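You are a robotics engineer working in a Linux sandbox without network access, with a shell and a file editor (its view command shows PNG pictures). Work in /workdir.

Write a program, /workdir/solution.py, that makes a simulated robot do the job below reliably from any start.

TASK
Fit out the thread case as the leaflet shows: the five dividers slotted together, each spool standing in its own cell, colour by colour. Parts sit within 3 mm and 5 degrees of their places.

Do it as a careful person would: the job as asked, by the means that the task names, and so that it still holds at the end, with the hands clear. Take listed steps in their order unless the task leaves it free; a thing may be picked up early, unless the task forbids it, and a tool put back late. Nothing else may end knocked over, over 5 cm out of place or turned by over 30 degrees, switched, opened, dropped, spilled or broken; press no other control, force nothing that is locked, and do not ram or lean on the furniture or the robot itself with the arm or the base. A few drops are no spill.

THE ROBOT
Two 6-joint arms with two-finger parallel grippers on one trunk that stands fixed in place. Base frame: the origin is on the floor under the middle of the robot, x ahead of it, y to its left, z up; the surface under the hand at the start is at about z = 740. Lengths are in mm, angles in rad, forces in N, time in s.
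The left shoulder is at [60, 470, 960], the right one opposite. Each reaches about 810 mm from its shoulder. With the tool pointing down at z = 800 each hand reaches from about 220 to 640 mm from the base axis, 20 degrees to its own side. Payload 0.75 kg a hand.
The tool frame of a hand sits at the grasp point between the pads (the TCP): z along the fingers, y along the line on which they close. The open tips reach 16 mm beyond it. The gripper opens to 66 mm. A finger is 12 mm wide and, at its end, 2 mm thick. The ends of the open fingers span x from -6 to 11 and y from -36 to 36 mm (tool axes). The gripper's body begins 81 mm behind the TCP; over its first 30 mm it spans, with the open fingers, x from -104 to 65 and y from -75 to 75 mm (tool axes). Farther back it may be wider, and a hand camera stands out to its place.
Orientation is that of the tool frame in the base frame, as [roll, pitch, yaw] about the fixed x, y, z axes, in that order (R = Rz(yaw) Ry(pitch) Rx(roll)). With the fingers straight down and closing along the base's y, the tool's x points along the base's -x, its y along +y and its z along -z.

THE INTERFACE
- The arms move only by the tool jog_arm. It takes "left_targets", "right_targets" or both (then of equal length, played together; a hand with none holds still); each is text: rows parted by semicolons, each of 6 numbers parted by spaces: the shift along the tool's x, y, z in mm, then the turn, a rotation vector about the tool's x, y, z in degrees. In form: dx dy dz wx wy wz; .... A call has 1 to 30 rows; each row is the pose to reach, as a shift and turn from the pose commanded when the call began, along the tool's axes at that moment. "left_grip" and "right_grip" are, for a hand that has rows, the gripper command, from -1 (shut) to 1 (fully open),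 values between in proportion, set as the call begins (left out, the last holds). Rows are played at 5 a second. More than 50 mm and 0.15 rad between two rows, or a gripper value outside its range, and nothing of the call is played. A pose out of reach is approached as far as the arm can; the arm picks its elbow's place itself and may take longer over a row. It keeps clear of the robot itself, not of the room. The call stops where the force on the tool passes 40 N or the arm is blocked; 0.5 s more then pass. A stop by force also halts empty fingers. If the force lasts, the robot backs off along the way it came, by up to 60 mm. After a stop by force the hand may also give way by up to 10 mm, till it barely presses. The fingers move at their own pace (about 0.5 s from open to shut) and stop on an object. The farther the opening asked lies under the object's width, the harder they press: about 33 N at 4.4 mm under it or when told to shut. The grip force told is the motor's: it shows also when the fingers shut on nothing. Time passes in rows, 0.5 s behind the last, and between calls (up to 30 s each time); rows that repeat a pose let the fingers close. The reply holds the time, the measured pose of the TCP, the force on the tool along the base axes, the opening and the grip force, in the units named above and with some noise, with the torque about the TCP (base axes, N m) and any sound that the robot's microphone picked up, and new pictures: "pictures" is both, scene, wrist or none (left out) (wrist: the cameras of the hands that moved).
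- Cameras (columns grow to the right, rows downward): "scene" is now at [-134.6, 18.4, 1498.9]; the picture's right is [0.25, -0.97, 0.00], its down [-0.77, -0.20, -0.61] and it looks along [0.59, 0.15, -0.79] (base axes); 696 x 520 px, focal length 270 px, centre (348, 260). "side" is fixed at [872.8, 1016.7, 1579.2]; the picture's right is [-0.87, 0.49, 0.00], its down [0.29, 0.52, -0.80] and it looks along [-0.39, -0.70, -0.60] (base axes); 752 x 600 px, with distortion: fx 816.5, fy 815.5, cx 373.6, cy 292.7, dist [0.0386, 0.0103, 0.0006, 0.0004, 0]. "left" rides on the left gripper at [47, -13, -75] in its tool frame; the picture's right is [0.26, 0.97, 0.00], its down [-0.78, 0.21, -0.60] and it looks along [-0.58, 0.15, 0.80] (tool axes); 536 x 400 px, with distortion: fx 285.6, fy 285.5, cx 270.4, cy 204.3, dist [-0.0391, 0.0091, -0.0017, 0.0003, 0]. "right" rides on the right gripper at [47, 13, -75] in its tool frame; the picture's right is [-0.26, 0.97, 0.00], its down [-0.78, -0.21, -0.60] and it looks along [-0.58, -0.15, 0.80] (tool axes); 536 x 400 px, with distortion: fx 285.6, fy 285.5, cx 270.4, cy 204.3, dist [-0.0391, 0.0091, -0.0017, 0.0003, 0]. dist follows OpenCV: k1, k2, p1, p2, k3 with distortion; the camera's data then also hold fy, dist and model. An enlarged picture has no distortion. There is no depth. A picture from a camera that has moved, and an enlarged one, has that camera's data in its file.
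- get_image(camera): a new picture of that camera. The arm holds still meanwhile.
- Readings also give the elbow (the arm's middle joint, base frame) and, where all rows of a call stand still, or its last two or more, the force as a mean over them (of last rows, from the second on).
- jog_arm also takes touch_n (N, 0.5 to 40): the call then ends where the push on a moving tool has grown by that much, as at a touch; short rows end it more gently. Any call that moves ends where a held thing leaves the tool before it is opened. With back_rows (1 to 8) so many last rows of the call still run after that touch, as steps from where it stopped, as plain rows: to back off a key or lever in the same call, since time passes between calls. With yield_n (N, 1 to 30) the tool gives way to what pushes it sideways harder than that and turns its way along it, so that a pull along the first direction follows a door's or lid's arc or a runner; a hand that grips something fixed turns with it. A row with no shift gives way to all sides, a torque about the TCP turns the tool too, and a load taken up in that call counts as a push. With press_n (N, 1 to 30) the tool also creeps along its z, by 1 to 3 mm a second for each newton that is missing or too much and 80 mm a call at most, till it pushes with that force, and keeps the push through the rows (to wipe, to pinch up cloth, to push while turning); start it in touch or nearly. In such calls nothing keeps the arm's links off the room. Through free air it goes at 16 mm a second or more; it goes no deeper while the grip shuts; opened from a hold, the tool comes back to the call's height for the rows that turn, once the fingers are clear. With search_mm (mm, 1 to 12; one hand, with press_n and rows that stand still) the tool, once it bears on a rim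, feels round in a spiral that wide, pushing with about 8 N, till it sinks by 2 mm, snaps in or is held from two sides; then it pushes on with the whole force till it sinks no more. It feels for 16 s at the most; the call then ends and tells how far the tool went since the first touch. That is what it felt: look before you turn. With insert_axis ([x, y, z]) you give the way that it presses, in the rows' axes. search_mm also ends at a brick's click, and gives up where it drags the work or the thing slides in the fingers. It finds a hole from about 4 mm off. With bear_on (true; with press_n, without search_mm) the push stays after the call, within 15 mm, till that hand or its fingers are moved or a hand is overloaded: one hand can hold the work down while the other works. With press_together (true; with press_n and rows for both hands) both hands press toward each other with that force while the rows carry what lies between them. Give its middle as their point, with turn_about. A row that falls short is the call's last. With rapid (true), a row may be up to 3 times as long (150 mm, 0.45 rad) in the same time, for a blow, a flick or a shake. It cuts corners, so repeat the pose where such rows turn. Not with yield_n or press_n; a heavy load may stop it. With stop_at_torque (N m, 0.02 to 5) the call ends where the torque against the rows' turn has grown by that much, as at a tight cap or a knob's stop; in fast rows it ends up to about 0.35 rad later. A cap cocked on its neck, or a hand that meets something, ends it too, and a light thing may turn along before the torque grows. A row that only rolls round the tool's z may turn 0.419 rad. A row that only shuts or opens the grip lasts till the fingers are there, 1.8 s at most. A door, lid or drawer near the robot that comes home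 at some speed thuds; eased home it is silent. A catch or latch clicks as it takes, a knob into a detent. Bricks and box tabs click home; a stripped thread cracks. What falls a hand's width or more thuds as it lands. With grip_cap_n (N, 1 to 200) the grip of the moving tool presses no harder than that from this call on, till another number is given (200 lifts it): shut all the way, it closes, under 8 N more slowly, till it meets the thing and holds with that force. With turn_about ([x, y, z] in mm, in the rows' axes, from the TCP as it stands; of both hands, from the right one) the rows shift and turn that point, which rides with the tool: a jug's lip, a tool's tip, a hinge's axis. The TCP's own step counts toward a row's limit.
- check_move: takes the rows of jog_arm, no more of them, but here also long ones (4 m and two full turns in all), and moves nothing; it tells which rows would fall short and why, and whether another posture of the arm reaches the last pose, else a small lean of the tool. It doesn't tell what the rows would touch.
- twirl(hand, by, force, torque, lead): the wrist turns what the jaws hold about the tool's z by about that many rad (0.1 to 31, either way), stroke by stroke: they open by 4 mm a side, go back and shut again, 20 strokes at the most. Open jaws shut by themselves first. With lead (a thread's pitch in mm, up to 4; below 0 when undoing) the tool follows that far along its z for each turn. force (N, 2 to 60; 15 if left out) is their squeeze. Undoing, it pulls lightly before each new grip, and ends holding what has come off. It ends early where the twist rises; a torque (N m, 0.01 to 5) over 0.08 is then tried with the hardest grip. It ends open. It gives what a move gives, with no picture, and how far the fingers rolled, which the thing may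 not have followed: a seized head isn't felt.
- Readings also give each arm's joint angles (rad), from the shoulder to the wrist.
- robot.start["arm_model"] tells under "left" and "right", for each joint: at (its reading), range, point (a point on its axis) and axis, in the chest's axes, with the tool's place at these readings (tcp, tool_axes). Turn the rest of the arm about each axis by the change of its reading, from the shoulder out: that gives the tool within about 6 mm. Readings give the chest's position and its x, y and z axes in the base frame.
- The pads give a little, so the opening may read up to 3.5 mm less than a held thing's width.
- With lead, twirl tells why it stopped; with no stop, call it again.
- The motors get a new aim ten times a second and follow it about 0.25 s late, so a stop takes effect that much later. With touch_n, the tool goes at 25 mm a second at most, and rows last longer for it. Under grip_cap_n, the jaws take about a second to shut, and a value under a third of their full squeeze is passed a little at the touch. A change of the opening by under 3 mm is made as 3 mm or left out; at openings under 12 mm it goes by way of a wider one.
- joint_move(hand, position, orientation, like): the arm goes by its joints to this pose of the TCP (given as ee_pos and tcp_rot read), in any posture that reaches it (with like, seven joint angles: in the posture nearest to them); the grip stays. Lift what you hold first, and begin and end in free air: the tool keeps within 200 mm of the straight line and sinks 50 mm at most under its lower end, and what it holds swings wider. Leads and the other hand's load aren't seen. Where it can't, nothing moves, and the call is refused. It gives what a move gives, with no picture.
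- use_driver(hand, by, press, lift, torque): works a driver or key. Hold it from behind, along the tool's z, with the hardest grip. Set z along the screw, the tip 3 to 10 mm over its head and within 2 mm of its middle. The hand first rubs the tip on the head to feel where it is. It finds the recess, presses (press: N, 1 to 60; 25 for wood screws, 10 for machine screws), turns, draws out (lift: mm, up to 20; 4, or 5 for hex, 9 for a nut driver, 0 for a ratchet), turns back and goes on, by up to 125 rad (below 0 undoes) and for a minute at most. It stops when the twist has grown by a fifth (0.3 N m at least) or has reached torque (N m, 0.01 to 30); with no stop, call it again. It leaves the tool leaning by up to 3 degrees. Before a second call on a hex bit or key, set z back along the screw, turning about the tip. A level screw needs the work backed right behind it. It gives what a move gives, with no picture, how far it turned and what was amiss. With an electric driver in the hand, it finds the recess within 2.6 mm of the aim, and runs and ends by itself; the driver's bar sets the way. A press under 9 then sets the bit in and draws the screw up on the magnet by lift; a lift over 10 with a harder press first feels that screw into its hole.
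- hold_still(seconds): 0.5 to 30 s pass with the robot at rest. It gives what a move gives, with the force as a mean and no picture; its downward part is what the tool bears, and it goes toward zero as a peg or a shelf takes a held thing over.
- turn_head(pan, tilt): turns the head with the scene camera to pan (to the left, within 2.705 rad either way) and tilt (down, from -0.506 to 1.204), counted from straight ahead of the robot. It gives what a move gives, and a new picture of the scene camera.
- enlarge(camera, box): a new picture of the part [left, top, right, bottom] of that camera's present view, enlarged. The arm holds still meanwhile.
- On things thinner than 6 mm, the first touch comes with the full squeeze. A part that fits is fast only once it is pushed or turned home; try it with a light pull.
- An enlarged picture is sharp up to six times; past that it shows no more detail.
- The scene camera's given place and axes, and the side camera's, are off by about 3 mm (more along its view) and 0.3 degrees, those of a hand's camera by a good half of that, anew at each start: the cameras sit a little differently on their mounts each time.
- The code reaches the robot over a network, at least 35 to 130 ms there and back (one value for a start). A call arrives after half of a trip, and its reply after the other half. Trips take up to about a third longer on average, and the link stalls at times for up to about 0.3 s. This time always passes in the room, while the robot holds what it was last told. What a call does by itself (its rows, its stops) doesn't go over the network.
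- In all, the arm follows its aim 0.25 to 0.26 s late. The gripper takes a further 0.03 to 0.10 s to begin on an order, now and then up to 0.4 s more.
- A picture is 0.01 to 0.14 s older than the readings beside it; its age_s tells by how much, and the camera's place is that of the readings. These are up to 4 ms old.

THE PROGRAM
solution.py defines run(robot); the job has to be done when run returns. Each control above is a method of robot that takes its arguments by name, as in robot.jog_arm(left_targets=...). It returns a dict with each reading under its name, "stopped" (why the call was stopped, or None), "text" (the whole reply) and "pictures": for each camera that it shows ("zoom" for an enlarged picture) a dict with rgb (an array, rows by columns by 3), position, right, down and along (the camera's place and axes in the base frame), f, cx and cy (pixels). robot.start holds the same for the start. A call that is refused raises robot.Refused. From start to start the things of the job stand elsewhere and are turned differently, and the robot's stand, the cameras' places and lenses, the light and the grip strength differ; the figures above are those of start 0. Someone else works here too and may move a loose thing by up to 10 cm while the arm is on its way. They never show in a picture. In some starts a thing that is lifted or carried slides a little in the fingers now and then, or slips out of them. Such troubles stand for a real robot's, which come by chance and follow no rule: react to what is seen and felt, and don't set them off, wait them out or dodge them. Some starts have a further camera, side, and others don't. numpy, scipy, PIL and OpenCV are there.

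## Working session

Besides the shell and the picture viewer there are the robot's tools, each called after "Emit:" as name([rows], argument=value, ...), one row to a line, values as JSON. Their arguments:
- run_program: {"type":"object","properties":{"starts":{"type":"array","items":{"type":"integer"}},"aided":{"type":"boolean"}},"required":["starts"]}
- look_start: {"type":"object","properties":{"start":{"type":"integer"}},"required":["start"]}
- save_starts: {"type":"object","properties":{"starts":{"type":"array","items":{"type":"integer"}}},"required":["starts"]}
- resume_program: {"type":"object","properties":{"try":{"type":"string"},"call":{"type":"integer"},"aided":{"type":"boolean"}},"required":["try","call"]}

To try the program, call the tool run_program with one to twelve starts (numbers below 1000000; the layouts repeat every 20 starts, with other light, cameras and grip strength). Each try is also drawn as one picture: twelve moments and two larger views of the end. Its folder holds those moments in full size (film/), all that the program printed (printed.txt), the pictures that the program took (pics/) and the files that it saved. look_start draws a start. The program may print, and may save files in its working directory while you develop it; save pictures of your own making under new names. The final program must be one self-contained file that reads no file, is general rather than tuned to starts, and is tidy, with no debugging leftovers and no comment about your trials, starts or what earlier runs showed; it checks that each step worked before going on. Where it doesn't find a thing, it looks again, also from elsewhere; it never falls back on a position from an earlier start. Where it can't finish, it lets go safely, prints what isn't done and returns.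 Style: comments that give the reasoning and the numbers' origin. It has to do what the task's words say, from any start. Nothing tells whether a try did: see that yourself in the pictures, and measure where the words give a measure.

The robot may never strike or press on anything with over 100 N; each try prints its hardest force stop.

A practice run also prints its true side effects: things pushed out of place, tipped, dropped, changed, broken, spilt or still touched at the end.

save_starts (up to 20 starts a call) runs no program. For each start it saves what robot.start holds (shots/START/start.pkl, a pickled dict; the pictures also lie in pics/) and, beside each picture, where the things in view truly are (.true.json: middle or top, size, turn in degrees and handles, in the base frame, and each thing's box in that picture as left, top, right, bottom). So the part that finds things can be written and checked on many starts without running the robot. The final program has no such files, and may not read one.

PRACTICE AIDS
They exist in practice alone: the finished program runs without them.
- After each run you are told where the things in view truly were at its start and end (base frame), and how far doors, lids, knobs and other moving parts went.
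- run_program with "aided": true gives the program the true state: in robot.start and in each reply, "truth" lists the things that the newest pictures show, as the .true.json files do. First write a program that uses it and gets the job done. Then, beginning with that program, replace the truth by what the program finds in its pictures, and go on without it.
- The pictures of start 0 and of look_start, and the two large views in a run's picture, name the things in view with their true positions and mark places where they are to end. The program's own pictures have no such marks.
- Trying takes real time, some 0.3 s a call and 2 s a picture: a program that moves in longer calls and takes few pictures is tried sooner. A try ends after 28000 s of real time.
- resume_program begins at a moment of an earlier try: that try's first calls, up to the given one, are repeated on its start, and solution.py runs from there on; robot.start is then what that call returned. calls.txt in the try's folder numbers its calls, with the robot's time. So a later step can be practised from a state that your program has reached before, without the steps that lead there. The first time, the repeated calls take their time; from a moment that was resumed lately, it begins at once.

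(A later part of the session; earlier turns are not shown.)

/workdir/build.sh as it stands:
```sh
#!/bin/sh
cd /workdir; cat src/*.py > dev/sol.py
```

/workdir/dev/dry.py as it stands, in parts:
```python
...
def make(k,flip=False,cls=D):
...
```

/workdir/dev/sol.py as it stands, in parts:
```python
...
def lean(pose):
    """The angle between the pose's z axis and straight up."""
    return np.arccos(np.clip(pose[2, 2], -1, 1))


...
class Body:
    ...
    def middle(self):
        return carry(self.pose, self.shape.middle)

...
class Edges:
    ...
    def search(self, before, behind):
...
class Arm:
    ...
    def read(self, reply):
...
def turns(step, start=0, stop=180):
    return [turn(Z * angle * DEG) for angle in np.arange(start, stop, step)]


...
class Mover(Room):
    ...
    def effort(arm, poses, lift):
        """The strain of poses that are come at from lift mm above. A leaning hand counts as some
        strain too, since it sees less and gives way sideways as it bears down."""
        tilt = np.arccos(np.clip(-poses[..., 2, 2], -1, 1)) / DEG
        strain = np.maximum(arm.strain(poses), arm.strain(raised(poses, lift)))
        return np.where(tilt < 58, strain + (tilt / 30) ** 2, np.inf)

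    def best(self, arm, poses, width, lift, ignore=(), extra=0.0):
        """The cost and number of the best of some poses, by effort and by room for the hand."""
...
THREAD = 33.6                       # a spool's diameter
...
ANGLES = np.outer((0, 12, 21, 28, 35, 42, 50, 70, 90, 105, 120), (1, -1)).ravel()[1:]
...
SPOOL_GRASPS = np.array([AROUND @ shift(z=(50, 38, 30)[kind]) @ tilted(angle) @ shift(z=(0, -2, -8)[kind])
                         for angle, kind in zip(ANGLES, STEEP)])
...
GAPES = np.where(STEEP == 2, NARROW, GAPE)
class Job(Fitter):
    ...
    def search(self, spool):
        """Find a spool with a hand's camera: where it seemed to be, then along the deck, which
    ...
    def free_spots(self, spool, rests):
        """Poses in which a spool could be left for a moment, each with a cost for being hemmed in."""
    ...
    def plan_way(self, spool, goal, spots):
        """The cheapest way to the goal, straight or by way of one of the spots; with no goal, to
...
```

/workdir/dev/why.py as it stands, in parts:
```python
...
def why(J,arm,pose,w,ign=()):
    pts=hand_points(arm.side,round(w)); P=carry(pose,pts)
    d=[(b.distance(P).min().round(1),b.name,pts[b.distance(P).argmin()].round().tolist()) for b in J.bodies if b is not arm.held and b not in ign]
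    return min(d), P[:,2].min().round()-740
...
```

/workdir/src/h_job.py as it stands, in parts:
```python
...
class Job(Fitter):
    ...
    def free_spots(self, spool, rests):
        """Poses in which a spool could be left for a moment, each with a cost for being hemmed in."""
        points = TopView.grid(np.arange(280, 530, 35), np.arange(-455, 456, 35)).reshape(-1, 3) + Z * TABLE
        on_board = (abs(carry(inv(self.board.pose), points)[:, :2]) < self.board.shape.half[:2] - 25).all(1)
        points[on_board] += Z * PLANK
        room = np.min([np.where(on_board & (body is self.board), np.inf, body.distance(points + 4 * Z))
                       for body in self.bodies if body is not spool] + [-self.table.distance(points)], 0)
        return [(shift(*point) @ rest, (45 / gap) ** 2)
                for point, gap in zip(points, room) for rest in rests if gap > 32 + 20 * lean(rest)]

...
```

```bash
cd /workdir && cat src/e_room.py
```

```text
# ---------------------------------------------------------------------------------------------
# The room: where everything is believed to be, and the looks that keep that true.
# ---------------------------------------------------------------------------------------------

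# The leaflet's steps 4 to 6: the rows from the back to the knob, each from left to right.
COLOURS = ("red", "orange", "yellow", "green", "teal", "blue", "purple", "pink",
           "brown", "white", "grey", "black")
SURE, DOUBTFUL = 0.62, 0.4          # shares of an outline: right fits reach 0.7, wrong ones 0.3


def turns(step, start=0, stop=180):
    return [turn(Z * angle * DEG) for angle in np.arange(start, stop, step)]


class Room:
    def __init__(self, robot):
        self.robot = robot
        self.arms = self.left, self.right = Arm(robot, "left"), Arm(robot, "right")
        self.case, self.rack = Body("case", case_shape()), Body("rack", rack_shape())
        self.board, self.leaflet = Body("board", board_shape()), Body("leaflet", leaflet_shape())
        self.dividers = [Body(kind + " divider", divider_shape(kind == "long"))
                         for kind in ("long", "long", "short", "short", "short")]
        self.spools = [Body(colour + " spool", spool_shape(colour)) for colour in COLOURS]
        self.balance = {name: Picture(data).balance() for name, data in robot.start["pictures"].items()}
        self.table = self.scene = None      # scene: the head camera's whole view

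    @property
    def bodies(self):
        return [body for body in (self.case, self.rack, self.board, self.leaflet, DECK,
                                  *self.dividers, *self.spools) if body.pose is not None]

    def nearest(self, point):
        return min(self.arms, key=lambda arm: norm(arm.root[:3, 3] - point))

    def with_load(self, body):
        return [body] + [other for other in self.bodies if other.on is body]

    def put(self, body, pose):
        for other in self.with_load(body)[1:]:
            other.pose = pose @ inv(body.pose) @ other.pose
        body.pose = pose

    def ground(self, point):
        """What lies under a point, and how high a part stands on it above the table."""
        for body, height in ((self.case, FLOOR), (self.rack, PLANK), (self.board, PLANK)):
            if body.pose is not None and body.distance([*point[:2], TABLE + 4])[0] < 0:
                return body, height
        return None, 0.0

    # ----- Pictures

    def hide_arms(self, picture, own=None):
        cube = np.array(list(itertools.product((-1, 1), repeat=3)))
        for arm in self.arms:
            pieces = hand_pieces(arm.side, arm.width).reshape(-1, 8, 1, 3)
            for piece in pieces[:6] + 1.5 * cube if arm is own else pieces + 3 * cube:
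                picture.hide(carry(arm.pose, piece.reshape(-1, 3)))
            joints = carry(arm.root, chain(arm.q + arm.bend(arm.q))[2])
            for link in () if arm is own else (joints[1:3], joints[2:4]):
                picture.hide((link[:, None] + 42 * cube).reshape(-1, 3))
        return picture

    def zoom(self, point, radius):
        """An enlarged picture of the head camera round a point."""
        (pixel,), (depth,) = self.scene.project(point)
        half = np.maximum(radius * self.scene.focal[0] / depth, 58) * np.array([1, 0.75])
        pixel = np.clip(pixel, half + 1, self.scene.size - half - 1)
        box = [int(number) for number in (*(pixel - half), *(pixel + half))]
        data = self.robot.enlarge(camera="scene", box=box)["pictures"]["zoom"]
        picture = Picture(data, self.balance["scene"])
        picture.pose = self.scene.pose
        return self.hide_arms(picture)

    def snap(self, arm):
        """A picture of the hand's camera; the row that stands still lets the arm come to rest."""
        data = arm.follow([arm.goal], push=arm.push, pictures="wrist")["pictures"][arm.side]
        picture = Picture(data, self.balance[arm.side])
        picture.pose = arm.pose @ arm.mount
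        return self.hide_arms(picture, arm)

    def tone_of(self, body, stuff, pictures):
        """The tones that the pictures show where that stuff of a body should be in view."""
        found, points = [np.zeros((0, 3))], carry(body.pose, body.shape.inside(stuff))
        bodies = [body] + [other for other in self.bodies if other is not body]
        for picture in pictures:
            eye, pixels = picture.pose[:3, 3], picture.project(points)[0]
            _, met, face = cast(bodies, eye, unit(points - eye))
            own = (met == stuff) & (face < 100) & picture.shows(pixels)
            found.append(tones(picture.colours(pixels[None])[0, own]))
        return np.vstack(found)

    # ----- Finding things

    def test(self, body, pictures, reach):
        """Fit a body, with its load, near where it is put, and tell how well that fits."""
        group = self.with_load(body)
        looks = [(picture, group) for picture in pictures]
        turning = 1.2 * reach / body.shape.radius / DEG
        share, count = Fit(looks, self.bodies, [sliding(group, reach / 2, turning)], reach, 6).support()
        if body in self.spools:
            tone = self.tone_of(body, body.shape.stuff[1], pictures)
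            like = likeness(tone[:, None], np.array([STUFF[colour] for colour in COLOURS]))
            names = {body.name, self.spools[like.sum(0).argmax()].name}
            if len(names) > 1 and names != {"white spool", "grey spool"}:
                return 0.0
        return share * min(1, count / 12)

    def choose(self, body, poses, pictures, reach, enough=SURE):
        """Put the body at the pose that fits best, if any does."""
        before, best = body.pose, (DOUBTFUL * enough / SURE, None)
        for pose in poses:
            self.put(body, pose)
            best = max(best, (self.test(body, pictures, reach), body.pose), key=lambda fit: fit[0])
            if best[0] > enough + 0.1:
                break
        if best[1] is None and before is None:
            body.pose = None
        else:
            self.put(body, before if best[1] is None else best[1])
        return best[1] is not None

    def find_furniture(self, pictures):
        """The case, the rack, the leaflet and the board: where they were, or else anywhere."""
        view = TopView(pictures, 8)
        for body, rests, enough in ((self.case, turns(10), SURE), (self.rack, turns(10), 0.5),
                                    (self.leaflet, turns(4, -40, 41) @ LEANING, 0.35),
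                                    (self.board, turns(10), 0.5)):
            before = body.pose
            if before is not None and self.choose(body, [before], pictures, 6, enough * 1.2):
                continue
            others = [other for other in self.bodies if other not in self.with_load(body)]
            guesses = view.guesses(body.shape, rests, others, self.table, 9)
            if not self.choose(body, guesses, pictures, 20, enough):
                raise Trouble(f"the {body.name} is not to be seen")
            if before is not None and before[:3, 0] @ body.pose[:3, 0] < 0:
                self.put(body, body.pose @ HALF_TURN)

    def spool_poses(self, guesses, eye):
        """Set each guess down, along the line of sight, on whatever it could rest on there."""
        for guess in guesses:
            middle = carry(guess, Z * SPOOL_HEIGHT / 2)
            for height in (PLANK, 0.0, FLOOR):
                way = (eye - middle) * height / (eye - middle)[2]
                if any(self.ground(middle + way + 5 * aside)[1] == height for aside in (X, -X, Y, -Y)):
                    yield shift(*way) @ guess
                    if lean(guess) > 1:
                        yield twisted(guess, np.r_[way, Z * np.pi], middle)

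    def stayed(self, body, pictures):
        """Whether a body is where it was, for all that the pictures can tell."""
        if body.pose is None or body.on in self.arms:
            return body.pose is not None
        if sum(Edges(picture, body, self.bodies, 3, 5).count for picture in pictures) < 12:
            return True
        pose, middle = body.pose, body.middle
        same = self.test(body, pictures, 3) > 0.5 and norm(body.middle - middle) < 3
        body.pose = pose
        return same

    def find_spool(self, spool, pictures, view):
        others = [body for body in self.bodies if body is not spool]
        for rests in ([np.eye(4)], turns(22.5) @ LYING):
            guesses = view.guesses(spool.shape, rests, others, self.table, 9)
            known = [] if spool.pose is None else [spool.pose]
            spool.pose = None
            self.choose(spool, [*known, *self.spool_poses(guesses, view.eye)], pictures, 8)
            if spool.pose is not None and self.test(spool, pictures, 3) > SURE:
                break

    def find_spools(self, pictures):
        view = TopView(pictures, 4)
        # The strong colours come first, so that they are out of the way for the others.
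        white, grey = (self.spools[COLOURS.index(colour)] for colour in ("white", "grey"))
        for spool in sorted(self.spools, key=lambda spool: spool in (white, grey)):
            if not self.stayed(spool, pictures):
                self.find_spool(spool, pictures, view)
        # White and grey differ in brightness alone; the brightest parts read 5.0 and 4.55.
        light = [self.tone_of(spool, spool.shape.stuff[1], pictures)[:, 0]
                 if spool.pose is not None else () for spool in (white, grey)]
        light = [np.percentile(part, 85) if len(part) > 50 else 4.8 for part in light]
        if light[1] > light[0] + 0.05:
            white.pose, grey.pose = grey.pose, white.pose
        for spool in self.spools:
            if spool.pose is not None and spool.on not in self.arms:
                spool.on = self.ground(spool.middle)[0]

    def level_camera(self, pictures):
        """The parts' known sizes tell the head camera's true height and tilt."""
        parts = [body for body in self.bodies if body not in (DECK, self.leaflet)]
        freedoms = [leeway([self.scene, *pictures], (0, 0, 6), (0.7, 0.7, 0))]
        freedoms += [sliding([body], 15, 1) for body in parts]
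        for _ in range(2):
            Fit([(picture, parts) for picture in pictures], self.bodies, freedoms, 3)

    def find_knob(self, pictures):
        """The case looks the same both ways round but for its knob, which is far yellower than
        anything it may be seen against."""
        yellow = []
        for _ in range(2):
            tone = self.tone_of(self.case, STUFF["brass"], pictures)
            yellow.append((tone[:, 2] > 0.75).sum() / (len(tone) + 10))
            self.case.pose = self.case.pose @ HALF_TURN
        if yellow[1] > yellow[0]:
            self.case.pose = self.case.pose @ HALF_TURN

    def find_dividers(self, pictures):
        for divider, y in zip(self.dividers, RACK_AT):
            if divider.pose is None:
                divider.pose, divider.on = self.rack.pose @ shift(0, y, PLANK + 15), self.rack

    def survey(self):
        """Find everything with the head camera; the arms have to be out of the way."""
        first = self.table is None
        if first:
            data = self.robot.turn_head(pan=0.0, tilt=0.9)["pictures"]["scene"]
            self.scene = self.hide_arms(Picture(data, self.balance["scene"]))
            self.table = TopView([self.scene], 8).table()
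        pictures = [self.zoom((430, y, TABLE), 340) for y in (380, -380, 0)]
        self.find_furniture(pictures)
        self.find_dividers(pictures)
        self.find_spools(pictures)
        if first:
            self.level_camera(pictures)
            self.find_knob([self.zoom(self.case.middle, 190)])

    def play(self, body, scale):
        """How a body may have shifted since it was last measured."""
        if body.on in self.arms:        # the pads fix it crosswise, but it can slide between them
            return leeway([body], (1.2 * scale, 0.1, 1.2 * scale), (0.3, 2 * scale, 0.2),
                          body.on.pose[:3, :3])
        if body.slot is not None:
            return leeway([body], (0.3, 0.3, 0), (0.7, 0, 0.1), body.pose[:3, :3])
        if body in self.dividers and body.on is self.rack:
            return leeway([body], (scale, 0.4, 0), (1, 0, 0.2), body.pose[:3, :3])
        if body in self.dividers:
            return leeway([body], scale, scale / 2)
        return sliding(self.with_load(body), 1.2 * scale, 80 * scale / body.shape.radius)

    def look(self, arm, *wanted, wide=False):
        """Measure the hand, its load and the things round it, by its camera and the head's. The
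        wanted bodies have to be found; in doubt, or if wide, they are sought farther afield too."""
        wrist = self.snap(arm)
        head = self.zoom(wanted[0].middle if wanted else arm.pose[:3, 3], 180)
        parts = [body for body in self.bodies if body not in (DECK, self.leaflet)]
        for body in parts:
            body.pose = body.pose if body.slot is None else self.case.pose @ body.slot
        things, fits = [wrist, *parts], []
        before = [thing.pose for thing in things]
        for scale in (1, 5):
            hand, slopes = arm.freedom([wrist, arm.held] if arm.held else [wrist])
            freedoms = [hand] + [self.play(body, scale if body in wanted else 0.4) for body in parts]
            reach = 4 * scale + 1.5 * norm(hand.basis * np.c_[[1, 1, 1, 100, 100, 100]])
            fit = Fit([(wrist, parts), (head, parts)], self.bodies, freedoms, reach, int(reach / 3))
            shares = [(fit.support(body)[0], body.name) for body in wanted]
            share, name = min(shares + [(fit.support(picture=wrist)[0], arm.side + " hand")])
            fits.append((fit.support()[1] - 2 * scale, share, name, hand, arm.doubt,
                         [thing.pose for thing in things]))
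            for thing, pose in zip(things, before):
                thing.pose = pose
            if share > SURE and not wide:
                break
            if fit.support(picture=wrist)[0] < SURE and scale == 1:
                arm.forget()
        _, share, name, hand, arm.doubt, poses = max(fits, key=lambda fit: fit[0])
        if share > DOUBTFUL:
            for thing, pose in zip(things, poses):
                thing.pose = pose
            if arm.held:
                arm.hold = arm.mount @ inv(wrist.pose) @ arm.held.pose
            arm.learn(hand, slopes)
        elif wanted:
            raise Trouble(f"the {name} is not where it was expected")
        return wrist
```

```bash
cd /workdir && cat src/g_job.py; cat dev/harness.py dev/dry.py dev/fmt.sh dev/redo.py dev/see.py dev/why.py dev/mkrooms.py
```

```text
# ---------------------------------------------------------------------------------------------
# The dividers.
# ---------------------------------------------------------------------------------------------

# Where the parts belong, in the case's frame and in the leaflet's order.
SLOTS = ([shift(0, y, RIM - 15) for y in LONG_AT]
         + [shift(x, 0, RIM - 15) @ turn(Z * np.pi / 2) for x in SHORT_AT])
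CELLS = [shift(PITCH * (k % 4 - 1.5), PITCH * (1 - k // 4), FLOOR) for k in range(12)]
THREAD = 33.6                       # a spool's diameter
LEANS = (0, 12, 22, 30, 36)         # leaning towards its shoulder, a hand reaches farther
BOTH_WAYS = np.array([np.eye(4), HALF_TURN])


def slanted(half, forward, height, slant, aside=(0, 0)):
    """A divider in its slot's frame, placed by the lower corner of its leading (+x) end: that is
    moved forward, and up to a height over the rim; slant is how much higher the other corner is,
    and aside moves each of the two sideways."""
    return (shift(half + forward, aside[0], 15 + height)
            @ turn(np.array([0, slant, aside[0] - aside[1]]) / (2 * half)) @ shift(-half, 0, 15))


def divider_grasps(divider):
    """Tool poses between a divider's notches, tips 20 mm under its upper edge, and their costs."""
    if isinstance(divider.on, Arm):
        return inv(divider.on.hold)[None], np.zeros(1)
    places = (-26, 26, 70) if divider.shape.half[0] > 100 else (0, 52)
    return (np.array([shift(along, 0, 11) @ tilted(tilt) for along in places for tilt in LEANS]),
            (np.repeat(places, len(LEANS)) / 50) ** 2)


class Fitter(Mover):
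    def plan_slot(self, arm, divider, slot, grasp):
        """The cost of putting a divider into a slot with a grasp, and which way round."""
        slots = self.case.pose @ slot @ BOTH_WAYS
        start = arm.strain(slots @ slanted(divider.shape.half[0], -10, 22, 22) @ grasp)
        cost, way = self.best(arm, slots @ grasp, 12, 35, [divider], start / 2)
        return cost, slot @ BOTH_WAYS[way or 0]

    def plan_divider(self, arm, divider, slot):
        """The cost of the best way to bring a divider to a slot, and the pose that takes it."""
        plans = []
        for grasp, extra in zip(*divider_grasps(divider)):
            picks = divider.pose @ BOTH_WAYS @ grasp
            cost, way = (0, 0) if divider is arm.held else self.best(arm, picks, 4 + GAPE, 50, [divider])
            plans.append((extra + cost + self.plan_slot(arm, divider, slot, grasp)[0], picks[way or 0]))
        return min(plans, key=lambda plan: plan[0])

    def slot_in(self, arm, slot):
        """A groove leaves half a millimetre of play, less than the arm can hold. So the ends go
        in one by one, each swaying a little under a light push until it finds its groove."""
        divider = arm.held
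        half = divider.shape.half[0]

        def tool(*place):
            return self.case.pose @ slot @ slanted(half, *place) @ inv(arm.hold)

        def corners(wide=False):
            """The two lower corners: how far forward of and beside their places, and above the rim."""
            self.look(arm, self.case, divider, wide=wide)
            ends = np.array([(half, 0, -15), (-half, 0, -15)])
            return (carry(inv(self.case.pose @ slot) @ divider.pose, ends) - ends - 30 * Z).T

        def push(forward, down=0):
            return np.r_[forward * (self.case.pose @ slot)[:3, 0] - down * Z, 0, 0, 0]

        def swaying(stage):
            """Three swings, wider with each try at the same stage, with the share of the way."""
            tries[stage] += 1
            return zip(np.linspace(0, 1, 18), (1 + tries[stage]) * np.sin(np.arange(1, 19) * np.pi / 3))

        tries = collections.Counter()
        self.go(arm, tool(-10, 22, 22))
        forward, aside, height = corners(wide=True)
        while height.max() > -27.5:
            if max(tries.values(), default=0) > 4:
                raise Trouble(f"the {divider.name} does not go into its grooves")
            if height[0] > -2 or abs(aside).max() > 6:
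                tries["dip"] += 1
                arm.settle(tool(-10, 5, 22), 2)
                corners()
                arm.settle(tool(-9, -7, 22), 1.2)
            elif height[1] < -2:
                arm.trace([tool(0, height.mean() * (1 - share) - 30 * share, 0, (sway / 2, sway / 2))
                           for share, sway in swaying("down")], push=push(0, tries["down"]))
            elif forward[0] > -2.5:
                arm.line(tool(0, -7, 12), 6, push=push(1.2))
                arm.trace([tool(0, -7, 12 - (9 + tries["rear"]) * share, (0, 1.25 * sway))
                           for share, sway in swaying("rear")], push=push(1.2))
            else:
                if tries["front"]:
                    arm.settle(tool(-9, -7, 22), 1.2)
                arm.trace([tool(-8 + 6 * share, -7, 22, (sway, sway))
                           for share, sway in swaying("front")], push=push(0.6))
            forward, aside, height = corners()
        self.let_go(arm, 9, 45)
        if corners()[2].max() > -28:
            raise Trouble(f"the {divider.name} is not right down")

    def case_places(self, distances, angles):
        """Poses of the case at these distances from its home, turned by these angles."""
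        return np.array([twisted(self.home, np.r_[way[:3, 0] * distance, Z * angle * DEG])
                         for distance in distances for way in turns(15, stop=360) for angle in angles])

    def case_room(self, goal):
        """The least room that the case has on its straight way to a pose."""
        twist, outline = twist_to(goal, self.case.pose), self.case.shape.outline(Z, 14)[0]
        outline = outline[(abs(outline[:, :2]) >= OUTER).any(1)]
        points = np.vstack([carry(twisted(self.case.pose, share * twist), outline) for share in (0.4, 0.7, 1)])
        return min(-self.table.distance(points).max() + 15, points[:, 0].min() - 200,
                   *(body.distance(points).min() for body in self.bodies
                     if body not in self.with_load(self.case)))

    def drag(self, goal):
        """Slide the case to a pose by a grip on its wall."""
        start, twist = self.case.pose, twist_to(goal, self.case.pose)
        if norm(twist * (1, 1, 1, 100, 100, 100)) < 10:
            return
        walls = [shift(x, 82) for x in (-78, -26, 26, 78)]
        walls += [shift(108, y) @ turn(Z * np.pi / 2) for y in SHORT_AT]
        grips = np.array([side @ wall @ way @ shift(z=RIM - 4) @ tilted(tilt)
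                          for side in BOTH_WAYS for wall in walls for way in BOTH_WAYS for tilt in LEANS])
        # A pull that misses the middle by d turns the case by d / (80 mm)^2 for each mm it goes.
        miss = (np.cross(grips[:, :3, 3] @ start[:3, :3].T, twist[:3])[:, 2] - 80 ** 2 * twist[5]) / (norm(twist[:3]) + 10)
        plans = [(*self.best(arm, start @ grips, 12 + GAPE, 50, (), (miss / 25) ** 2 + self.effort(arm, goal @ grips, 50)), arm)
                 for arm in self.arms if not arm.held]
        _, number, arm = min(plans, key=lambda plan: plan[0])
        if number is None:
            raise Trouble("the case's wall is out of reach")
        self.take(arm, self.case, start @ grips[number], 12, 50)
        start, twist = self.case.pose, twist_to(goal, self.case.pose)
        grip, push = inv(start) @ arm.pose, TOUCHING
        for share in (*np.linspace(0, 1, 3 + int(norm(twist[:3]) / 10))[1:], 1, 1):
            aim = twisted(start, share * twist) @ grip
            arm.line(aim, push=push)
            # The hand gives about 6 mm to a newton, so this finds the friction in a few steps.
            push = np.clip(push + twist_to(aim, arm.pose) * (0.13, 0.13, 0.06, 0, 0, 4), -DRAG, DRAG)
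            self.put(self.case, twisted(start, twist_to(arm.pose @ inv(grip), start) * (1, 1, 0, 0, 0, 1)))
        arm.follow([arm.q] * 3, push=TOUCHING)
        self.let_go(arm, GAPE, 50)
        self.look(arm, self.case, wide=True)

    def free_places(self, places, costs):
        """The numbers of the places that the case can be slid to, the cheapest first."""
        return (k for k in np.argsort(costs) if np.isfinite(costs[k]) and self.case_room(places[k]) > 15)

    def fetch_case(self, arm, pairs):
        """Draw the case to where the arm can bring each of these dividers to its slot with ease."""
        start = self.case.pose
        self.home = start if self.home is None else self.home
        places = self.case_places((18, 32, 60, 85, 110, 140, 170, 200), (0, -12, 12))
        twists = np.array([twist_to(place, self.home) for place in places])
        away = norm(twists[:, :3], axis=1)
        costs = away / 50 + abs(twists[:, 5]) * 8 + 2 * (away > 40)
        rough = costs.copy()
        for divider, slot in pairs:
            grasps, extra = divider_grasps(divider)
            tools = (places[:, None] @ slot @ BOTH_WAYS)[:, :, None] @ grasps
            rough += (self.effort(arm, tools, 50) + extra).min((1, 2))
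        best = (np.inf, None)
        for k in itertools.islice(self.free_places(places, rough), 20):
            if rough[k] < best[0]:
                self.put(self.case, places[k])
                best = min(best, (costs[k] + sum(self.plan_divider(arm, *pair)[0] for pair in pairs), k),
                           key=lambda option: option[0])
                self.put(self.case, start)
        if best[1] is None:
            raise Trouble("the case cannot be brought within reach")
        self.drag(places[best[1]])

    def return_case(self):
        places = self.case_places((0, 15, 28), (0, -10, 10))
        ways = [norm(twist_to(place, self.case.pose) * (1, 1, 1, 0, 0, 150)) for place in places]
        self.drag(next((places[k] for k in self.free_places(places, ways)), self.home))

    def fit_divider(self, number):
        slot, arm = SLOTS[number], self.nearest(self.rack.middle)
        self.acquaint(arm, self.rack)
        # Dividers of a kind are alike, so each open slot gets the next one that is at hand.
        pairs = list(zip(sorted((divider for divider in self.dividers if divider.slot is None),
                                key=lambda divider: (divider.name, divider is not arm.held)),
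                         (other for other in SLOTS if not self.filled(other))))
        divider = pairs[0][0]
        if divider.on not in (arm, self.rack):
            raise Trouble(f"the {divider.name} is not in the rack")
        cost, tool = self.plan_divider(arm, divider, slot)
        if cost > 12 or number == 0 and self.home is None and any(
                self.plan_divider(arm, *pair)[0] > 3 for pair in pairs):
            self.fetch_case(arm, pairs)
            cost, tool = self.plan_divider(arm, divider, slot)
        if np.isinf(cost):
            raise Trouble(f"the {divider.name} or its slot is out of reach")
        if not arm.held:
            if tool[:3, 0] @ divider.pose[:3, 0] < 0:
                divider.pose = divider.pose @ HALF_TURN
            self.pick(arm, divider, tool, 4, 50)
        self.slot_in(arm, self.plan_slot(arm, divider, slot, inv(arm.hold))[1])
        divider.slot = slot

    def filled(self, slot):
        return any(divider.slot is slot for divider in self.dividers)


DRAG = np.array([9, 9, 3, 0, 0, 0.25])

"""Runs the real Job with logging: trace.txt, log.pkl (calls), states.pkl (before each look/survey/step)."""
from redo import *
from basic import Rec
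import traceback, builtins
def snap(o,r):
    f=io.BytesIO()
    class P(pickle.Pickler):
        def persistent_id(s,x):
            if x is r: return 'r'
            if isinstance(x,np.ndarray):
                if x.size>100000: return 'big'
                for i,sl in enumerate(SLOTS):
                    if x is sl: return 'slot%d'%i
    P(f).dump(o); return f.getvalue()
G=types.SimpleNamespace()
def P(*a): print('[%d]'%G.r.n,*a,file=G.f,flush=True)
def f1(v): return ' '.join('%.1f'%x for x in np.ravel(v))
def rel(J,b):
    L=inv(J.case.pose)@b.pose
    if b in J.spools:
        c=min(CELLS,key=lambda c:norm((c-L)[:2,3])); L=inv(c)@L
        return 'cell(%s|%s)'%(f1(L[:3,3]),f1(L[:2,2]/DEG)) if norm(L[:2,3])<40 else 'at(%s|%.0f)'%(f1(b.middle),lean(b.pose)/DEG)
    if b in J.dividers:
        h=b.shape.half[0]; e=np.array([(h,0,-15),(-h,0,-15)])
        C=min((carry(inv(s@w)@L,e)-e-30*Z for s in SLOTS for w in BOTH_WAYS),key=lambda c:norm(c[:,:2]))
        return 'slot(%s|%s|%.1f)'%(f1(C[0]),f1(C[1]),L[2,1]/DEG) if norm(C[:,:2])<40 else ''
    return 'at(%s %.1f)'%(f1(b.pose[:2,3]),heading(b.pose[:3,0])/DEG) if b is J.case else ''
def traced(name,keep):
    def f(s,*a,**k):
        if keep: pickle.dump((G.r.n,name,snap((s.__dict__,a,k),G.r)),G.s); G.s.flush()
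        if name!='look': P(name.upper(),'t=%.0f'%G.r.t,*[getattr(x,'name',getattr(x,'side','')) for x in a])
        try: return getattr(Job,name)(s,*a,**k)
        finally:
            if name=='look' and FITS and len(FITS[-1].looks)==2:
                fit=FITS[-1]; (w,parts),(h,_)=fit.looks; arm=a[0]; sp=lambda *k:'%.0f/%d'%(100*fit.support(*k)[0],fit.support(*k)[1])
                bad=[b.name for b in parts if b not in a and sum((~e.crease).sum() for e in fit.edges if e.body is b)>25 and fit.support(b)[0]<.25]
                P('  r%.0f'%fit.reach0,'w'+sp(None,w),'m%.1f'%norm(fit.freedoms[0].moved[:3]),*[b.name[:4]+' '+sp(b,w)+' '+sp(b,h)+' '+rel(s,b) for b in a[1:]],
                  'hold(%s|%.1f)'%(f1(carry(arm.hold,arm.held.shape.middle)),np.arctan2(arm.hold[0,2],-arm.hold[2,2])/DEG) if arm.held else '',*(['BAD',bad] if bad else []))
            if name=='survey': P('  missing',[b.name for b in (*s.dividers,*s.spools) if b.pose is None],'lying',[b.name for b in s.spools if b.pose is not None and lean(b.pose)>1])
    return f
class T(Job):
    def note(s,*a): P('NOTE',*a)
for n in 'look survey fit_divider fit_spool return_case search withdraw'.split(): setattr(T,n,traced(n,True))
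for n in 'take slot_in set_down drag let_go'.split(): setattr(T,n,traced(n,False))
def begin(robot):
    G.r=Rec(robot); G.f=open('trace.txt','w'); G.s=open('states.pkl','wb'); G.t=time.time(); sol.print=lambda *a:P('!!',*a)
def go(robot,action=None):
    begin(robot)
    try: J=T(G.r); (action or T.work)(J)
    except Exception as e: P('!!',traceback.format_exc()); print(repr(e))
    P('END t=%.0f cpu %.0f real %.0f'%(G.r.t,time.process_time(),time.time()-G.t))
def resume(robot,run,call,action=None):
    begin(robot); st=[s for s in states(run) if s[0]==call and s[1]!='look'][0]
    try: J,a,k=restore(st,G.r,T); (action or (lambda J,*a:getattr(J,st[1])(*a)))(J,*a)
    except Exception as e: P('!!',traceback.format_exc()); print(repr(e))
    P('END t=%.0f cpu %.0f real %.0f'%(G.r.t,time.process_time(),time.time()-G.t))
"""Kinematic dry run of the whole job on the stored layouts."""
from redo import *
import traceback
ROOMS=pickle.load(open('/workdir/dev/rooms.pkl','rb'))
HID={(0,5):(213,-159,179),(7,1):(206,-491,177),(13,1):(220,-507,-85),(15,1):(213,-367,171)}
ROWS=[0,0]
def follow(s,path,width=None,push=None,**o):
    s.q=s.goal=np.array(path[-1]); ROWS[0]+=len(path); ROWS[1]+=1
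    if width is not None: s.width=min(66,max(width,s.thick))
    s.update()
Arm.follow=follow; Arm.anchor=lambda s:None; Arm.thick=0
class D(Job):
    def look(s,arm,*w,**k):
        arm.errors[0]=1e-9
    def survey(s): pass
    def note(s,*a): s.out.append(' '.join(map(str,a)).replace(' spool','').strip())
    def take(s,arm,body,pose,t,*a):
        arm.thick=t-1; super().take(arm,body,pose,t,*a)
        if body not in s.spools: s.note(body.name[:4],arm.side[0],round(180-lean(pose)/DEG),(inv(body.pose)@pose)[0,3].round(),)
    def drag(s,p):
        a=s.case.pose; super().drag(p); s.note('DRAG',tw(s.case.pose,a)[[0,1,5]].round())
    def find_spool(s,sp,*a): sp.pose=s.true[sp.name] if norm(carry(s.true[sp.name],Z*30)-s.at)<170 else None
    def view(s,arm,p,*a): s.at=p; return super().view(arm,p,*a)
    def set_down(s,arm,*a): sp=arm.held; super().set_down(arm,*a); s.true[sp.name]=sp.pose
sol.TopView=type('T',(),{'__init__':lambda *a:None,'grid':staticmethod(TopView.grid)})
def make(k,flip=False,cls=D):
    J=cls(types.SimpleNamespace(start=full(load(SURVEY[k])[0][3]),Refused=Stub.Refused)); R=ROOMS[k]; h=R['table'][0]; J.out=[]
    J.table=Body('table',Boxes([('table',-h[0],h[0],-h[1],h[1],-900,900)]),R['table'][1])
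    for b,p in zip((J.case,J.rack,J.board,J.leaflet,*J.dividers,*J.spools),R['poses']): b.pose=p
    for (kk,i),(x,y,a) in HID.items():
        if kk==k: J.spools[i].pose=shift(x,y,TABLE)@turn(Z*(a+180*flip)*DEG)@LYING
    for d in J.dividers: d.on=J.rack
    for s in J.spools: s.on=J.ground(s.middle)[0]
    J.true={s.name:s.pose for s in J.spools}
    return J
if __name__=='__main__':
    for k in map(int,sys.argv[1:]):
        J=make(k%20,k>=20); t=time.process_time(); ROWS[:]=0,0
        print('==',k,[round(float(J.plan_divider(J.left,*p)[0]),1) for p in zip(J.dividers,SLOTS)])
        try: J.work()
        except Exception: print(traceback.format_exc()[-200:])
        print('|'.join(J.out),'cpu %.0f sim %.0f'%(time.process_time()-t,ROWS[0]*.2+ROWS[1]*.6))
uniq | sed -E 's/\.0\|/|/g; s/(red|ora|yel|gre|tea|blu|pur|pin|bro|whi|bla)[a-z]* ([01]) /\1\2 /g; s/(long|shor) l//g' | cut -c1-700
"""Redo a recorded step (look, survey) offline with the present code."""
from util import *
import io
class Stub:
    class Refused(Exception): pass
    def __init__(s,run): s.L=[l for l in load(run) if l[1]!='note']; s.n=0; s.off=s.L[1][0]-1
    @property
    def start(s): return full(s.L[0][3])
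    def __getattr__(s,name):
        def f(**kw):
            s.n+=1; l=s.L[s.n-s.off]; assert l[1]==name,(s.n,name,l[1]); return full(l[3])
        return f
def states(run):
    out=[]
    with open(f'/workdir/runs/{run}/states.pkl','rb') as f:
        while True:
            try: out.append(pickle.load(f))
            except EOFError: return out
def unsnap(b,r):
    class U(pickle.Unpickler):
        def persistent_load(s,k): return r if k=='r' else SLOTS[int(k[4])] if k[0]=='s' else None
    return U(io.BytesIO(b)).load()
FITS=[]
class Fit2(sol.Fit):
    def __init__(s,looks,bodies,freedoms,reach,*a,**k):
        super().__init__(looks,bodies,freedoms,reach,*a,**k); s.looks,s.freedoms,s.reach0=looks,freedoms,reach; FITS.append(s); del FITS[:-3]
sol.Fit=Fit2
def restore(st,r,cls=None):
    d,a,k=unsnap(st[2],r); J=(cls or Job).__new__(cls or Job); J.__dict__.update(d); r.n=st[0]; return J,a,k
def show(fit,scale=1.3):
    ims=[draw(p,fit.edges,scale*400/p.size[1]) for p,_ in fit.looks]; n=min(map(len,ims)); return np.hstack([i[:n] for i in ims])
"""see.py run call... : redo the looks that ended at these calls and draw them into v/a.png"""
from redo import *
from harness import rel
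import glob
for f in glob.glob('/workdir/v/*.png'): os.remove(f)
args=[a for a in sys.argv[1:] if a[0]!='-']; run=args[0]; r=Stub(run); S={s[0]+2:s for s in states(run) if s[1]=='look'}; ims=[]
for n in map(int,args[1:]):
    J,a,k=restore(S[n],r)
    try: J.look(*a,**k)
    except Trouble as e: print(e)
    fit=FITS[-1]; print(n,*[(b.name,round(fit.support(b)[0],2),rel(J,b)) for b in a[1:]])
    im=show(fit,1.3 if '-w' in sys.argv else 1.0); ims.append(im[:,:697] if '-w' in sys.argv else im); cv2.putText(ims[-1],str(n),(4,16),0,.6,(0,255,255),2)
sheet(ims,2 if '-w' in sys.argv else 1,'/workdir/v/a.png')
from harness import *
def why(J,arm,pose,w,ign=()):
    pts=hand_points(arm.side,round(w)); P=carry(pose,pts)
    d=[(b.distance(P).min().round(1),b.name,pts[b.distance(P).argmin()].round().tolist()) for b in J.bodies if b is not arm.held and b not in ign]
    return min(d), P[:,2].min().round()-740
if __name__=='__main__':
  for run in ('010_start3','010_start8'):
    r=Stub(run); st=[s for s in states(run) if s[1]=='fit_divider'][-1]; J,a,k=restore(st,r); arm=J.left; print(a,arm.hold[:3,3])
    for s in J.case.pose@SLOTS[a[0]]@BOTH_WAYS:
        t=s@inv(arm.hold); print(J.effort(arm,t,35),arm.angles_for(t),arm.angles_for(s@slanted(80.5,-10,22,22)@inv(arm.hold)),why(J,arm,t,12))
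  run='010_start19'; r=Stub(run); st=[s for s in states(run) if s[1]=='fit_spool'][-1]; J,a,k=restore(st,r); arm=J.right
  for t in (J.case.pose@a[1]@AROUND@inv(arm.hold))[::3]: print(J.effort(arm,t,72),arm.angles_for(t),why(J,arm,t,46))
from redo import *
out={}
for k in range(20):
    L=load(SURVEY[k]); r=L[0][3]; R=Room(types.SimpleNamespace(start=full(r)))
    for a in R.arms: a.read(L[3][3])
    P=[R.hide_arms(Picture(pic(L[n][3]),R.balance['scene'])) for n in (3,7,5,4,6)]
    R.table=TopView(P[:1],8).table(); R.scene=P[0]; P=P[1:]
    R.find_furniture(P); R.find_dividers(P); R.find_spools(P[3:]); R.level_camera(P); R.find_knob(P[2:3])
    out[k]=dict(table=(R.table.shape.half,R.table.pose),poses=[b.pose for b in (R.case,R.rack,R.board,R.leaflet,*R.dividers,*R.spools)])
    print(k,[(s.name,None if s.pose is None else s.middle.round().tolist(),None if s.pose is None else round(heading(s.pose[:3,2])/DEG)) for s in R.spools if s.pose is None or lean(s.pose)>1])
pickle.dump(out,open('rooms.pkl','wb'))
```

```bash
cd /workdir && ./build.sh && cd dev && cat > t1.py <<'E'
from dry import *
from why import why
for k in (7,13,15):
    J=make(k); sp=J.spools[1]; arm=J.right
    tools=sp.pose@SPOOL_GRASPS
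    un=(tools[...,2,1]/0.2)**2
    e=J.effort(arm,tools,70)+un
    print(k,sp.middle.round(),sp.on and sp.on.name)
    for i,a in enumerate(ANGLES):
        if np.isfinite(e[i].min()):
            c,n=J.best(arm,tools[i],THREAD+GAPES[i],70,[sp],un[i]); m=e[i].argmin()
            print(' ',a,e[i].min().round(1),round(c,1),why(J,arm,tools[i,m if n is None else n],THREAD+GAPES[i],[sp]))
E
python t1.py
```

```text
7 [ 206. -491.  757.] None
  50 20.4 inf ((np.float64(-27.0), 'deck', [-30.0, -35.0, -168.0]), np.float64(-11.0))
  -50 24.5 inf ((np.float64(-27.0), 'deck', [30.0, 35.0, -168.0]), np.float64(-11.0))
  70 13.8 inf ((np.float64(-35.1), 'deck', [-55.0, -25.0, -142.0]), np.float64(-3.0))
  -70 13.8 inf ((np.float64(-32.2), 'deck', [30.0, 35.0, -152.0]), np.float64(-3.0))
  90 3.2 inf ((np.float64(-61.6), 'deck', [-114.0, -25.0, -142.0]), np.float64(5.0))
  -90 3.2 inf ((np.float64(-12.4), 'deck', [65.0, -2.0, -95.0]), np.float64(5.0))
  105 4.2 inf ((np.float64(-32.2), 'deck', [-114.0, -8.0, -95.0]), np.float64(0.0))
  -105 0.4 1.2 ((np.float64(6.8), 'deck', [29.0, -48.0, -45.0]), np.float64(8.0))
  120 5.6 7.2 ((np.float64(6.7), 'deck', [-114.0, 25.0, -95.0]), np.float64(0.0))
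  -120 0.9 inf ((np.float64(-4.9), 'purple spool', [-114.0, 25.0, -95.0]), np.float64(8.0))
13 [ 220. -507.  757.] None
  35 3.6 inf ((np.float64(-21.2), 'deck', [14.0, -68.0, -81.0]), np.float64(-26.0))
  -35 9.4 inf ((np.float64(-18.9), 'deck', [0.0, 75.0, -81.0]), np.float64(-1.0))
  42 2.8 inf ((np.float64(-22.9), 'deck', [0.0, -75.0, -81.0]), np.float64(-6.0))
  -42 6.7 inf ((np.float64(-11.5), 'deck', [28.0, 75.0, -81.0]), np.float64(-4.0))
  50 2.0 inf ((np.float64(-22.4), 'deck', [-14.0, -68.0, -81.0]), np.float64(3.0))
  -50 4.8 inf ((np.float64(-19.4), 'deck', [28.0, 75.0, -81.0]), np.float64(-1.0))
  70 0.7 4.7 ((np.float64(9.7), 'deck', [-28.0, -59.0, -69.0]), np.float64(0.0))
  -70 1.6 4.7 ((np.float64(9.7), 'deck', [28.0, 59.0, -69.0]), np.float64(0.0))
  90 1.2 3.8 ((np.float64(9.2), 'deck', [28.0, -54.0, -57.0]), np.float64(1.0))
  -90 1.2 3.8 ((np.float64(9.2), 'deck', [-28.0, 54.0, -57.0]), np.float64(1.0))
  105 1.4 5.6 ((np.float64(4.0), 'deck', [28.0, -54.0, -57.0]), np.float64(0.0))
  -105 1.4 5.6 ((np.float64(4.0), 'deck', [-28.0, 54.0, -57.0]), np.float64(0.0))
  120 2.7 inf ((np.float64(-12.9), 'deck', [28.0, -59.0, -69.0]), np.float64(4.0))
  -120 2.2 inf ((np.float64(-12.9), 'deck', [-28.0, 59.0, -69.0]), np.float64(4.0))
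15 [ 213. -367.  757.] None
  35 8.4 inf ((np.float64(-23.0), 'deck', [0.0, 58.0, -81.0]), np.float64(-29.0))
  42 8.7 inf ((np.float64(-22.9), 'deck', [-28.0, 25.0, -105.0]), np.float64(-14.0))
  -42 12.0 inf ((np.float64(-22.9), 'deck', [28.0, -25.0, -105.0]), np.float64(-8.0))
  50 7.5 inf ((np.float64(-22.9), 'deck', [-15.0, -35.0, -105.0]), np.float64(-5.0))
  -50 9.2 inf ((np.float64(-22.9), 'deck', [15.0, 35.0, -105.0]), np.float64(-5.0))
  70 3.7 inf ((np.float64(-22.3), 'deck', [-99.0, -25.0, -95.0]), np.float64(4.0))
  -70 3.7 inf ((np.float64(-22.9), 'deck', [65.0, 28.0, -82.0]), np.float64(4.0))
  90 1.3 inf ((np.float64(-4.1), 'deck', [-28.0, 54.0, -57.0]), np.float64(5.0))
  -90 1.3 inf ((np.float64(-8.4), 'deck', [65.0, 28.0, -68.0]), np.float64(5.0))
  105 1.4 1.5 ((np.float64(10.5), 'deck', [-29.0, 48.0, -45.0]), np.float64(4.0))
  -105 0.3 0.7 ((np.float64(9.0), 'deck', [29.0, -48.0, -45.0]), np.float64(8.0))
  120 3.0 inf ((np.float64(0.7), 'grey spool', [28.0, -59.0, -69.0]), np.float64(4.0))
  -120 0.9 inf ((np.float64(-4.9), 'purple spool', [-114.0, 8.0, -95.0]), np.float64(8.0))
```

```bash
cd /workdir/dev && (python dry.py 7 13 | sh fmt.sh) & cd /workdir/dev && python dry.py 15 | sh fmt.sh; wait
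```

```text
== 15 [2.4, inf, 5.2, 2.8, 1.1]
While trying to stand the orange spool in its cell: the orange spool or its cell is out of reach
Not done: stand the orange spool in its cell and all after it
case l 0 26|DRAG [-43.  74.   0.]| 0 -26| 0 26| 0 0| 0 -0| 0 0|case r 0 -26|DRAG [ 29. -49.   0.]|red1 12 1.7 cpu 20 sim 374
== 7 [5.4, inf, 6.0, inf, inf]
While trying to stand the orange spool in its cell: the orange spool or its cell is out of reach
Not done: stand the orange spool in its cell and all after it
case r 0 78|DRAG [-60.  60.   0.]| 12 26| 22 26| 12 0| 22 0| 30 52|case r 0 -78|DRAG [ 40. -40.   0.]|red1 12 1.7 cpu 19 sim 401
== 13 [13.1, 1.7, 1.5, 2.8, 11.1]
While trying to stand the orange spool in its cell: the orange spool or its cell is out of reach
Not done: stand the orange spool in its cell and all after it
case r 0 26|DRAG [ 0. 85.  0.]| 0 26| 0 -26| 0 0| 0 0| 0 0|case r 0 26|DRAG [ -0. -57.   0.]|red1 12 1.7 cpu 21 sim 368
```

```bash
cd /workdir/dev && cat > t1.py <<'E'
from dry import *
from why import why
J=make(15); sp=J.spools[1]; arm=J.right
spots=J.free_spots(sp,turns(45,stop=360)@LYING); print(len(spots))
print(J.plan_way(sp,None,spots)[:1],J.out)
J.search(sp); print(sp.middle, sp.on)
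print(J.plan_way(sp,None,spots)[:1],J.out)
P=np.array([p for p,_ in spots]); tools=P[:,None,None]@SPOOL_GRASPS; un=(tools[...,2,1]/.2)**2
e=J.effort(arm,tools,70)+un
for i,a in enumerate(ANGLES):
    k=e[:,i].min(1).argmin()
    if np.isfinite(e[k,i].min()):
        c,n=J.best(arm,tools[k,i],THREAD+GAPES[i],70,[sp],un[k,i]); print(a,e[k,i].min().round(1),c,why(J,arm,tools[k,i,e[k,i].argmin()],THREAD+GAPES[i],[sp]))
E
python t1.py
```

```text
96
(np.float64(7.038287559917302),) ['orange 1 105 7.0 [250. 105.] L']
[ 213.   -367.    757.27] None
(np.float64(7.038287559917302),) ['orange 1 105 7.0 [250. 105.] L', 'orange 1 105 7.0 [250. 105.] L']
35 7.6 inf ((np.float64(-4.8), 'case', [-70.0, -25.0, -95.0]), np.float64(-29.0))
-35 7.6 inf ((np.float64(-5.4), 'case', [52.0, 28.0, -68.0]), np.float64(-4.0))
42 4.9 inf ((np.float64(-5.5), 'case', [-99.0, 8.0, -95.0]), np.float64(-10.0))
-42 4.9 inf ((np.float64(-3.6), 'case', [65.0, 28.0, -68.0]), np.float64(0.0))
50 3.3 inf ((np.float64(-22.9), 'deck', [-70.0, -25.0, -126.0]), np.float64(-1.0))
-50 2.8 inf ((np.float64(-2.8), 'case', [29.0, -43.0, -45.0]), np.float64(3.0))
70 1.2 inf ((np.float64(-20.3), 'deck', [-114.0, -25.0, -95.0]), np.float64(8.0))
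-70 0.5 1.369074788497497 ((np.float64(4.6), 'deck', [28.0, 75.0, -81.0]), np.float64(8.0))
90 1.7 1.6503752957109126 ((np.float64(17.5), 'deck', [-114.0, 25.0, -95.0]), np.float64(5.0))
-90 1.7 1.6503752957109072 ((np.float64(32.1), 'deck', [65.0, 28.0, -68.0]), np.float64(5.0))
105 0.5 0.5025258363933649 ((np.float64(24.2), 'deck', [28.0, 75.0, -81.0]), np.float64(8.0))
-105 1.2 1.2066037405038301 ((np.float64(21.6), 'case', [-29.0, -48.0, -45.0]), np.float64(4.0))
120 0.9 1.0119103219236845 ((np.float64(10.9), 'case', [65.0, -2.0, -68.0]), np.float64(8.0))
-120 1.1 inf ((np.float64(-20.0), 'deck', [-99.0, -25.0, -111.0]), np.float64(8.0))
```

```bash
cd /workdir && python - <<'E'
p='src/h_job.py'; s=open(p).read()
s=s.replace("np.arange(280, 530, 35), np.arange(-455, 456, 35)","np.arange(270, 560, 30), np.arange(-570, 571, 30)").replace("gap > 32 + 20 * lean(rest)","gap > 32 + 12 * lean(rest)")
open(p,'w').write(s)
E
./build.sh; cd dev; (python dry.py 7 13 | sh fmt.sh) & cd /workdir/dev && python dry.py 15 0| sh fmt.sh; wait
```

```text
== 15 [2.4, inf, 5.2, 2.8, 1.1]
case l 0 26|DRAG [-43.  74.   0.]| 0 -26| 0 26| 0 0| 0 -0| 0 0|case r 0 -26|DRAG [ 29. -49.   0.]|red1 12 1.7|ora1 -105 5.3 [ 459. -489.] L|ora1 50 8.9 [ 540. -510.]|ora1 12 1.7|yel1 12 1.7|gre1 12 1.7|tea1 12 1.8|blu1 12 1.7|pur1 -12 1.7|pin1 12 1.7|bro1 21 2.5|whi1 12 1.8|gre1 12 1.7|bla1 12 1.7 cpu 31 sim 607
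== 0 [0.7, 0.7, 0.4, 0.4, 0.4]
 0 26| 0 -26| 0 0| 0 0| 0 -0|red1 12 1.7|ora1 21 3|yel1 12 4.3 [270. -60.]|yel0 12 1.7|gre1 0 4.0 [270. -60.]|gre0 12 1.7|tea1 12 1.7|blu1 105 4.6 [ 489. -429.] L|blu1 50 9.3 [270. -60.]|blu0 12 1.7|pur1 0 4.0 [270. -60.]|pur0 12 1.7|pin1 0 4.0 [270. -60.]|pin0 12 1.7|bro1 12 1.7|whi1 12 2.2|gre1 28 4|bla1 0 4.3 [270. -60.]|bla0 12 2.0 cpu 27 sim 775
== 7 [5.4, inf, 6.0, inf, inf]
While trying to stand the grey spool in its cell: the grey spool or its cell is out of reach
Not done: stand the grey spool in its cell and all after it
case r 0 78|DRAG [-60.  60.   0.]| 12 26| 22 26| 12 0| 22 0| 30 52|case r 0 -78|DRAG [ 40. -40.   0.]|red1 12 1.7|ora1 -105 6.1 [ 510. -540.] L|ora1 -35 8.2|yel1 -12 1.7|gre1 -12 1.7|tea1 12 1.7|blu1 -12 1.7|pur1 -12 1.7|pin1 12 1.7|bro1 12 1.7|whi1 -12 1.7 cpu 61 sim 671
== 13 [13.1, 1.7, 1.5, 2.8, 11.1]
case r 0 26|DRAG [ 0. 85.  0.]| 0 26| 0 -26| 0 0| 0 0| 0 0|case r 0 26|DRAG [ -0. -57.   0.]|red1 12 1.7|ora1 -90 8.0 [ 489. -561.] L|ora1 50 8.8 [ 540. -540.]|ora1 12 1.7|yel1 105 4.6 [ 489. -561.] L|yel1 50 8.8 [ 540. -540.]|yel1 12 1.7|gre1 12 1.7|tea1 12 1.7|blu1 12 1.7|pur1 12 1.7|pin1 12 1.7|bro1 12 1.7|whi1 12 1.7|gre1 12 1.7|bla1 12 1.7 cpu 36 sim 694
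```

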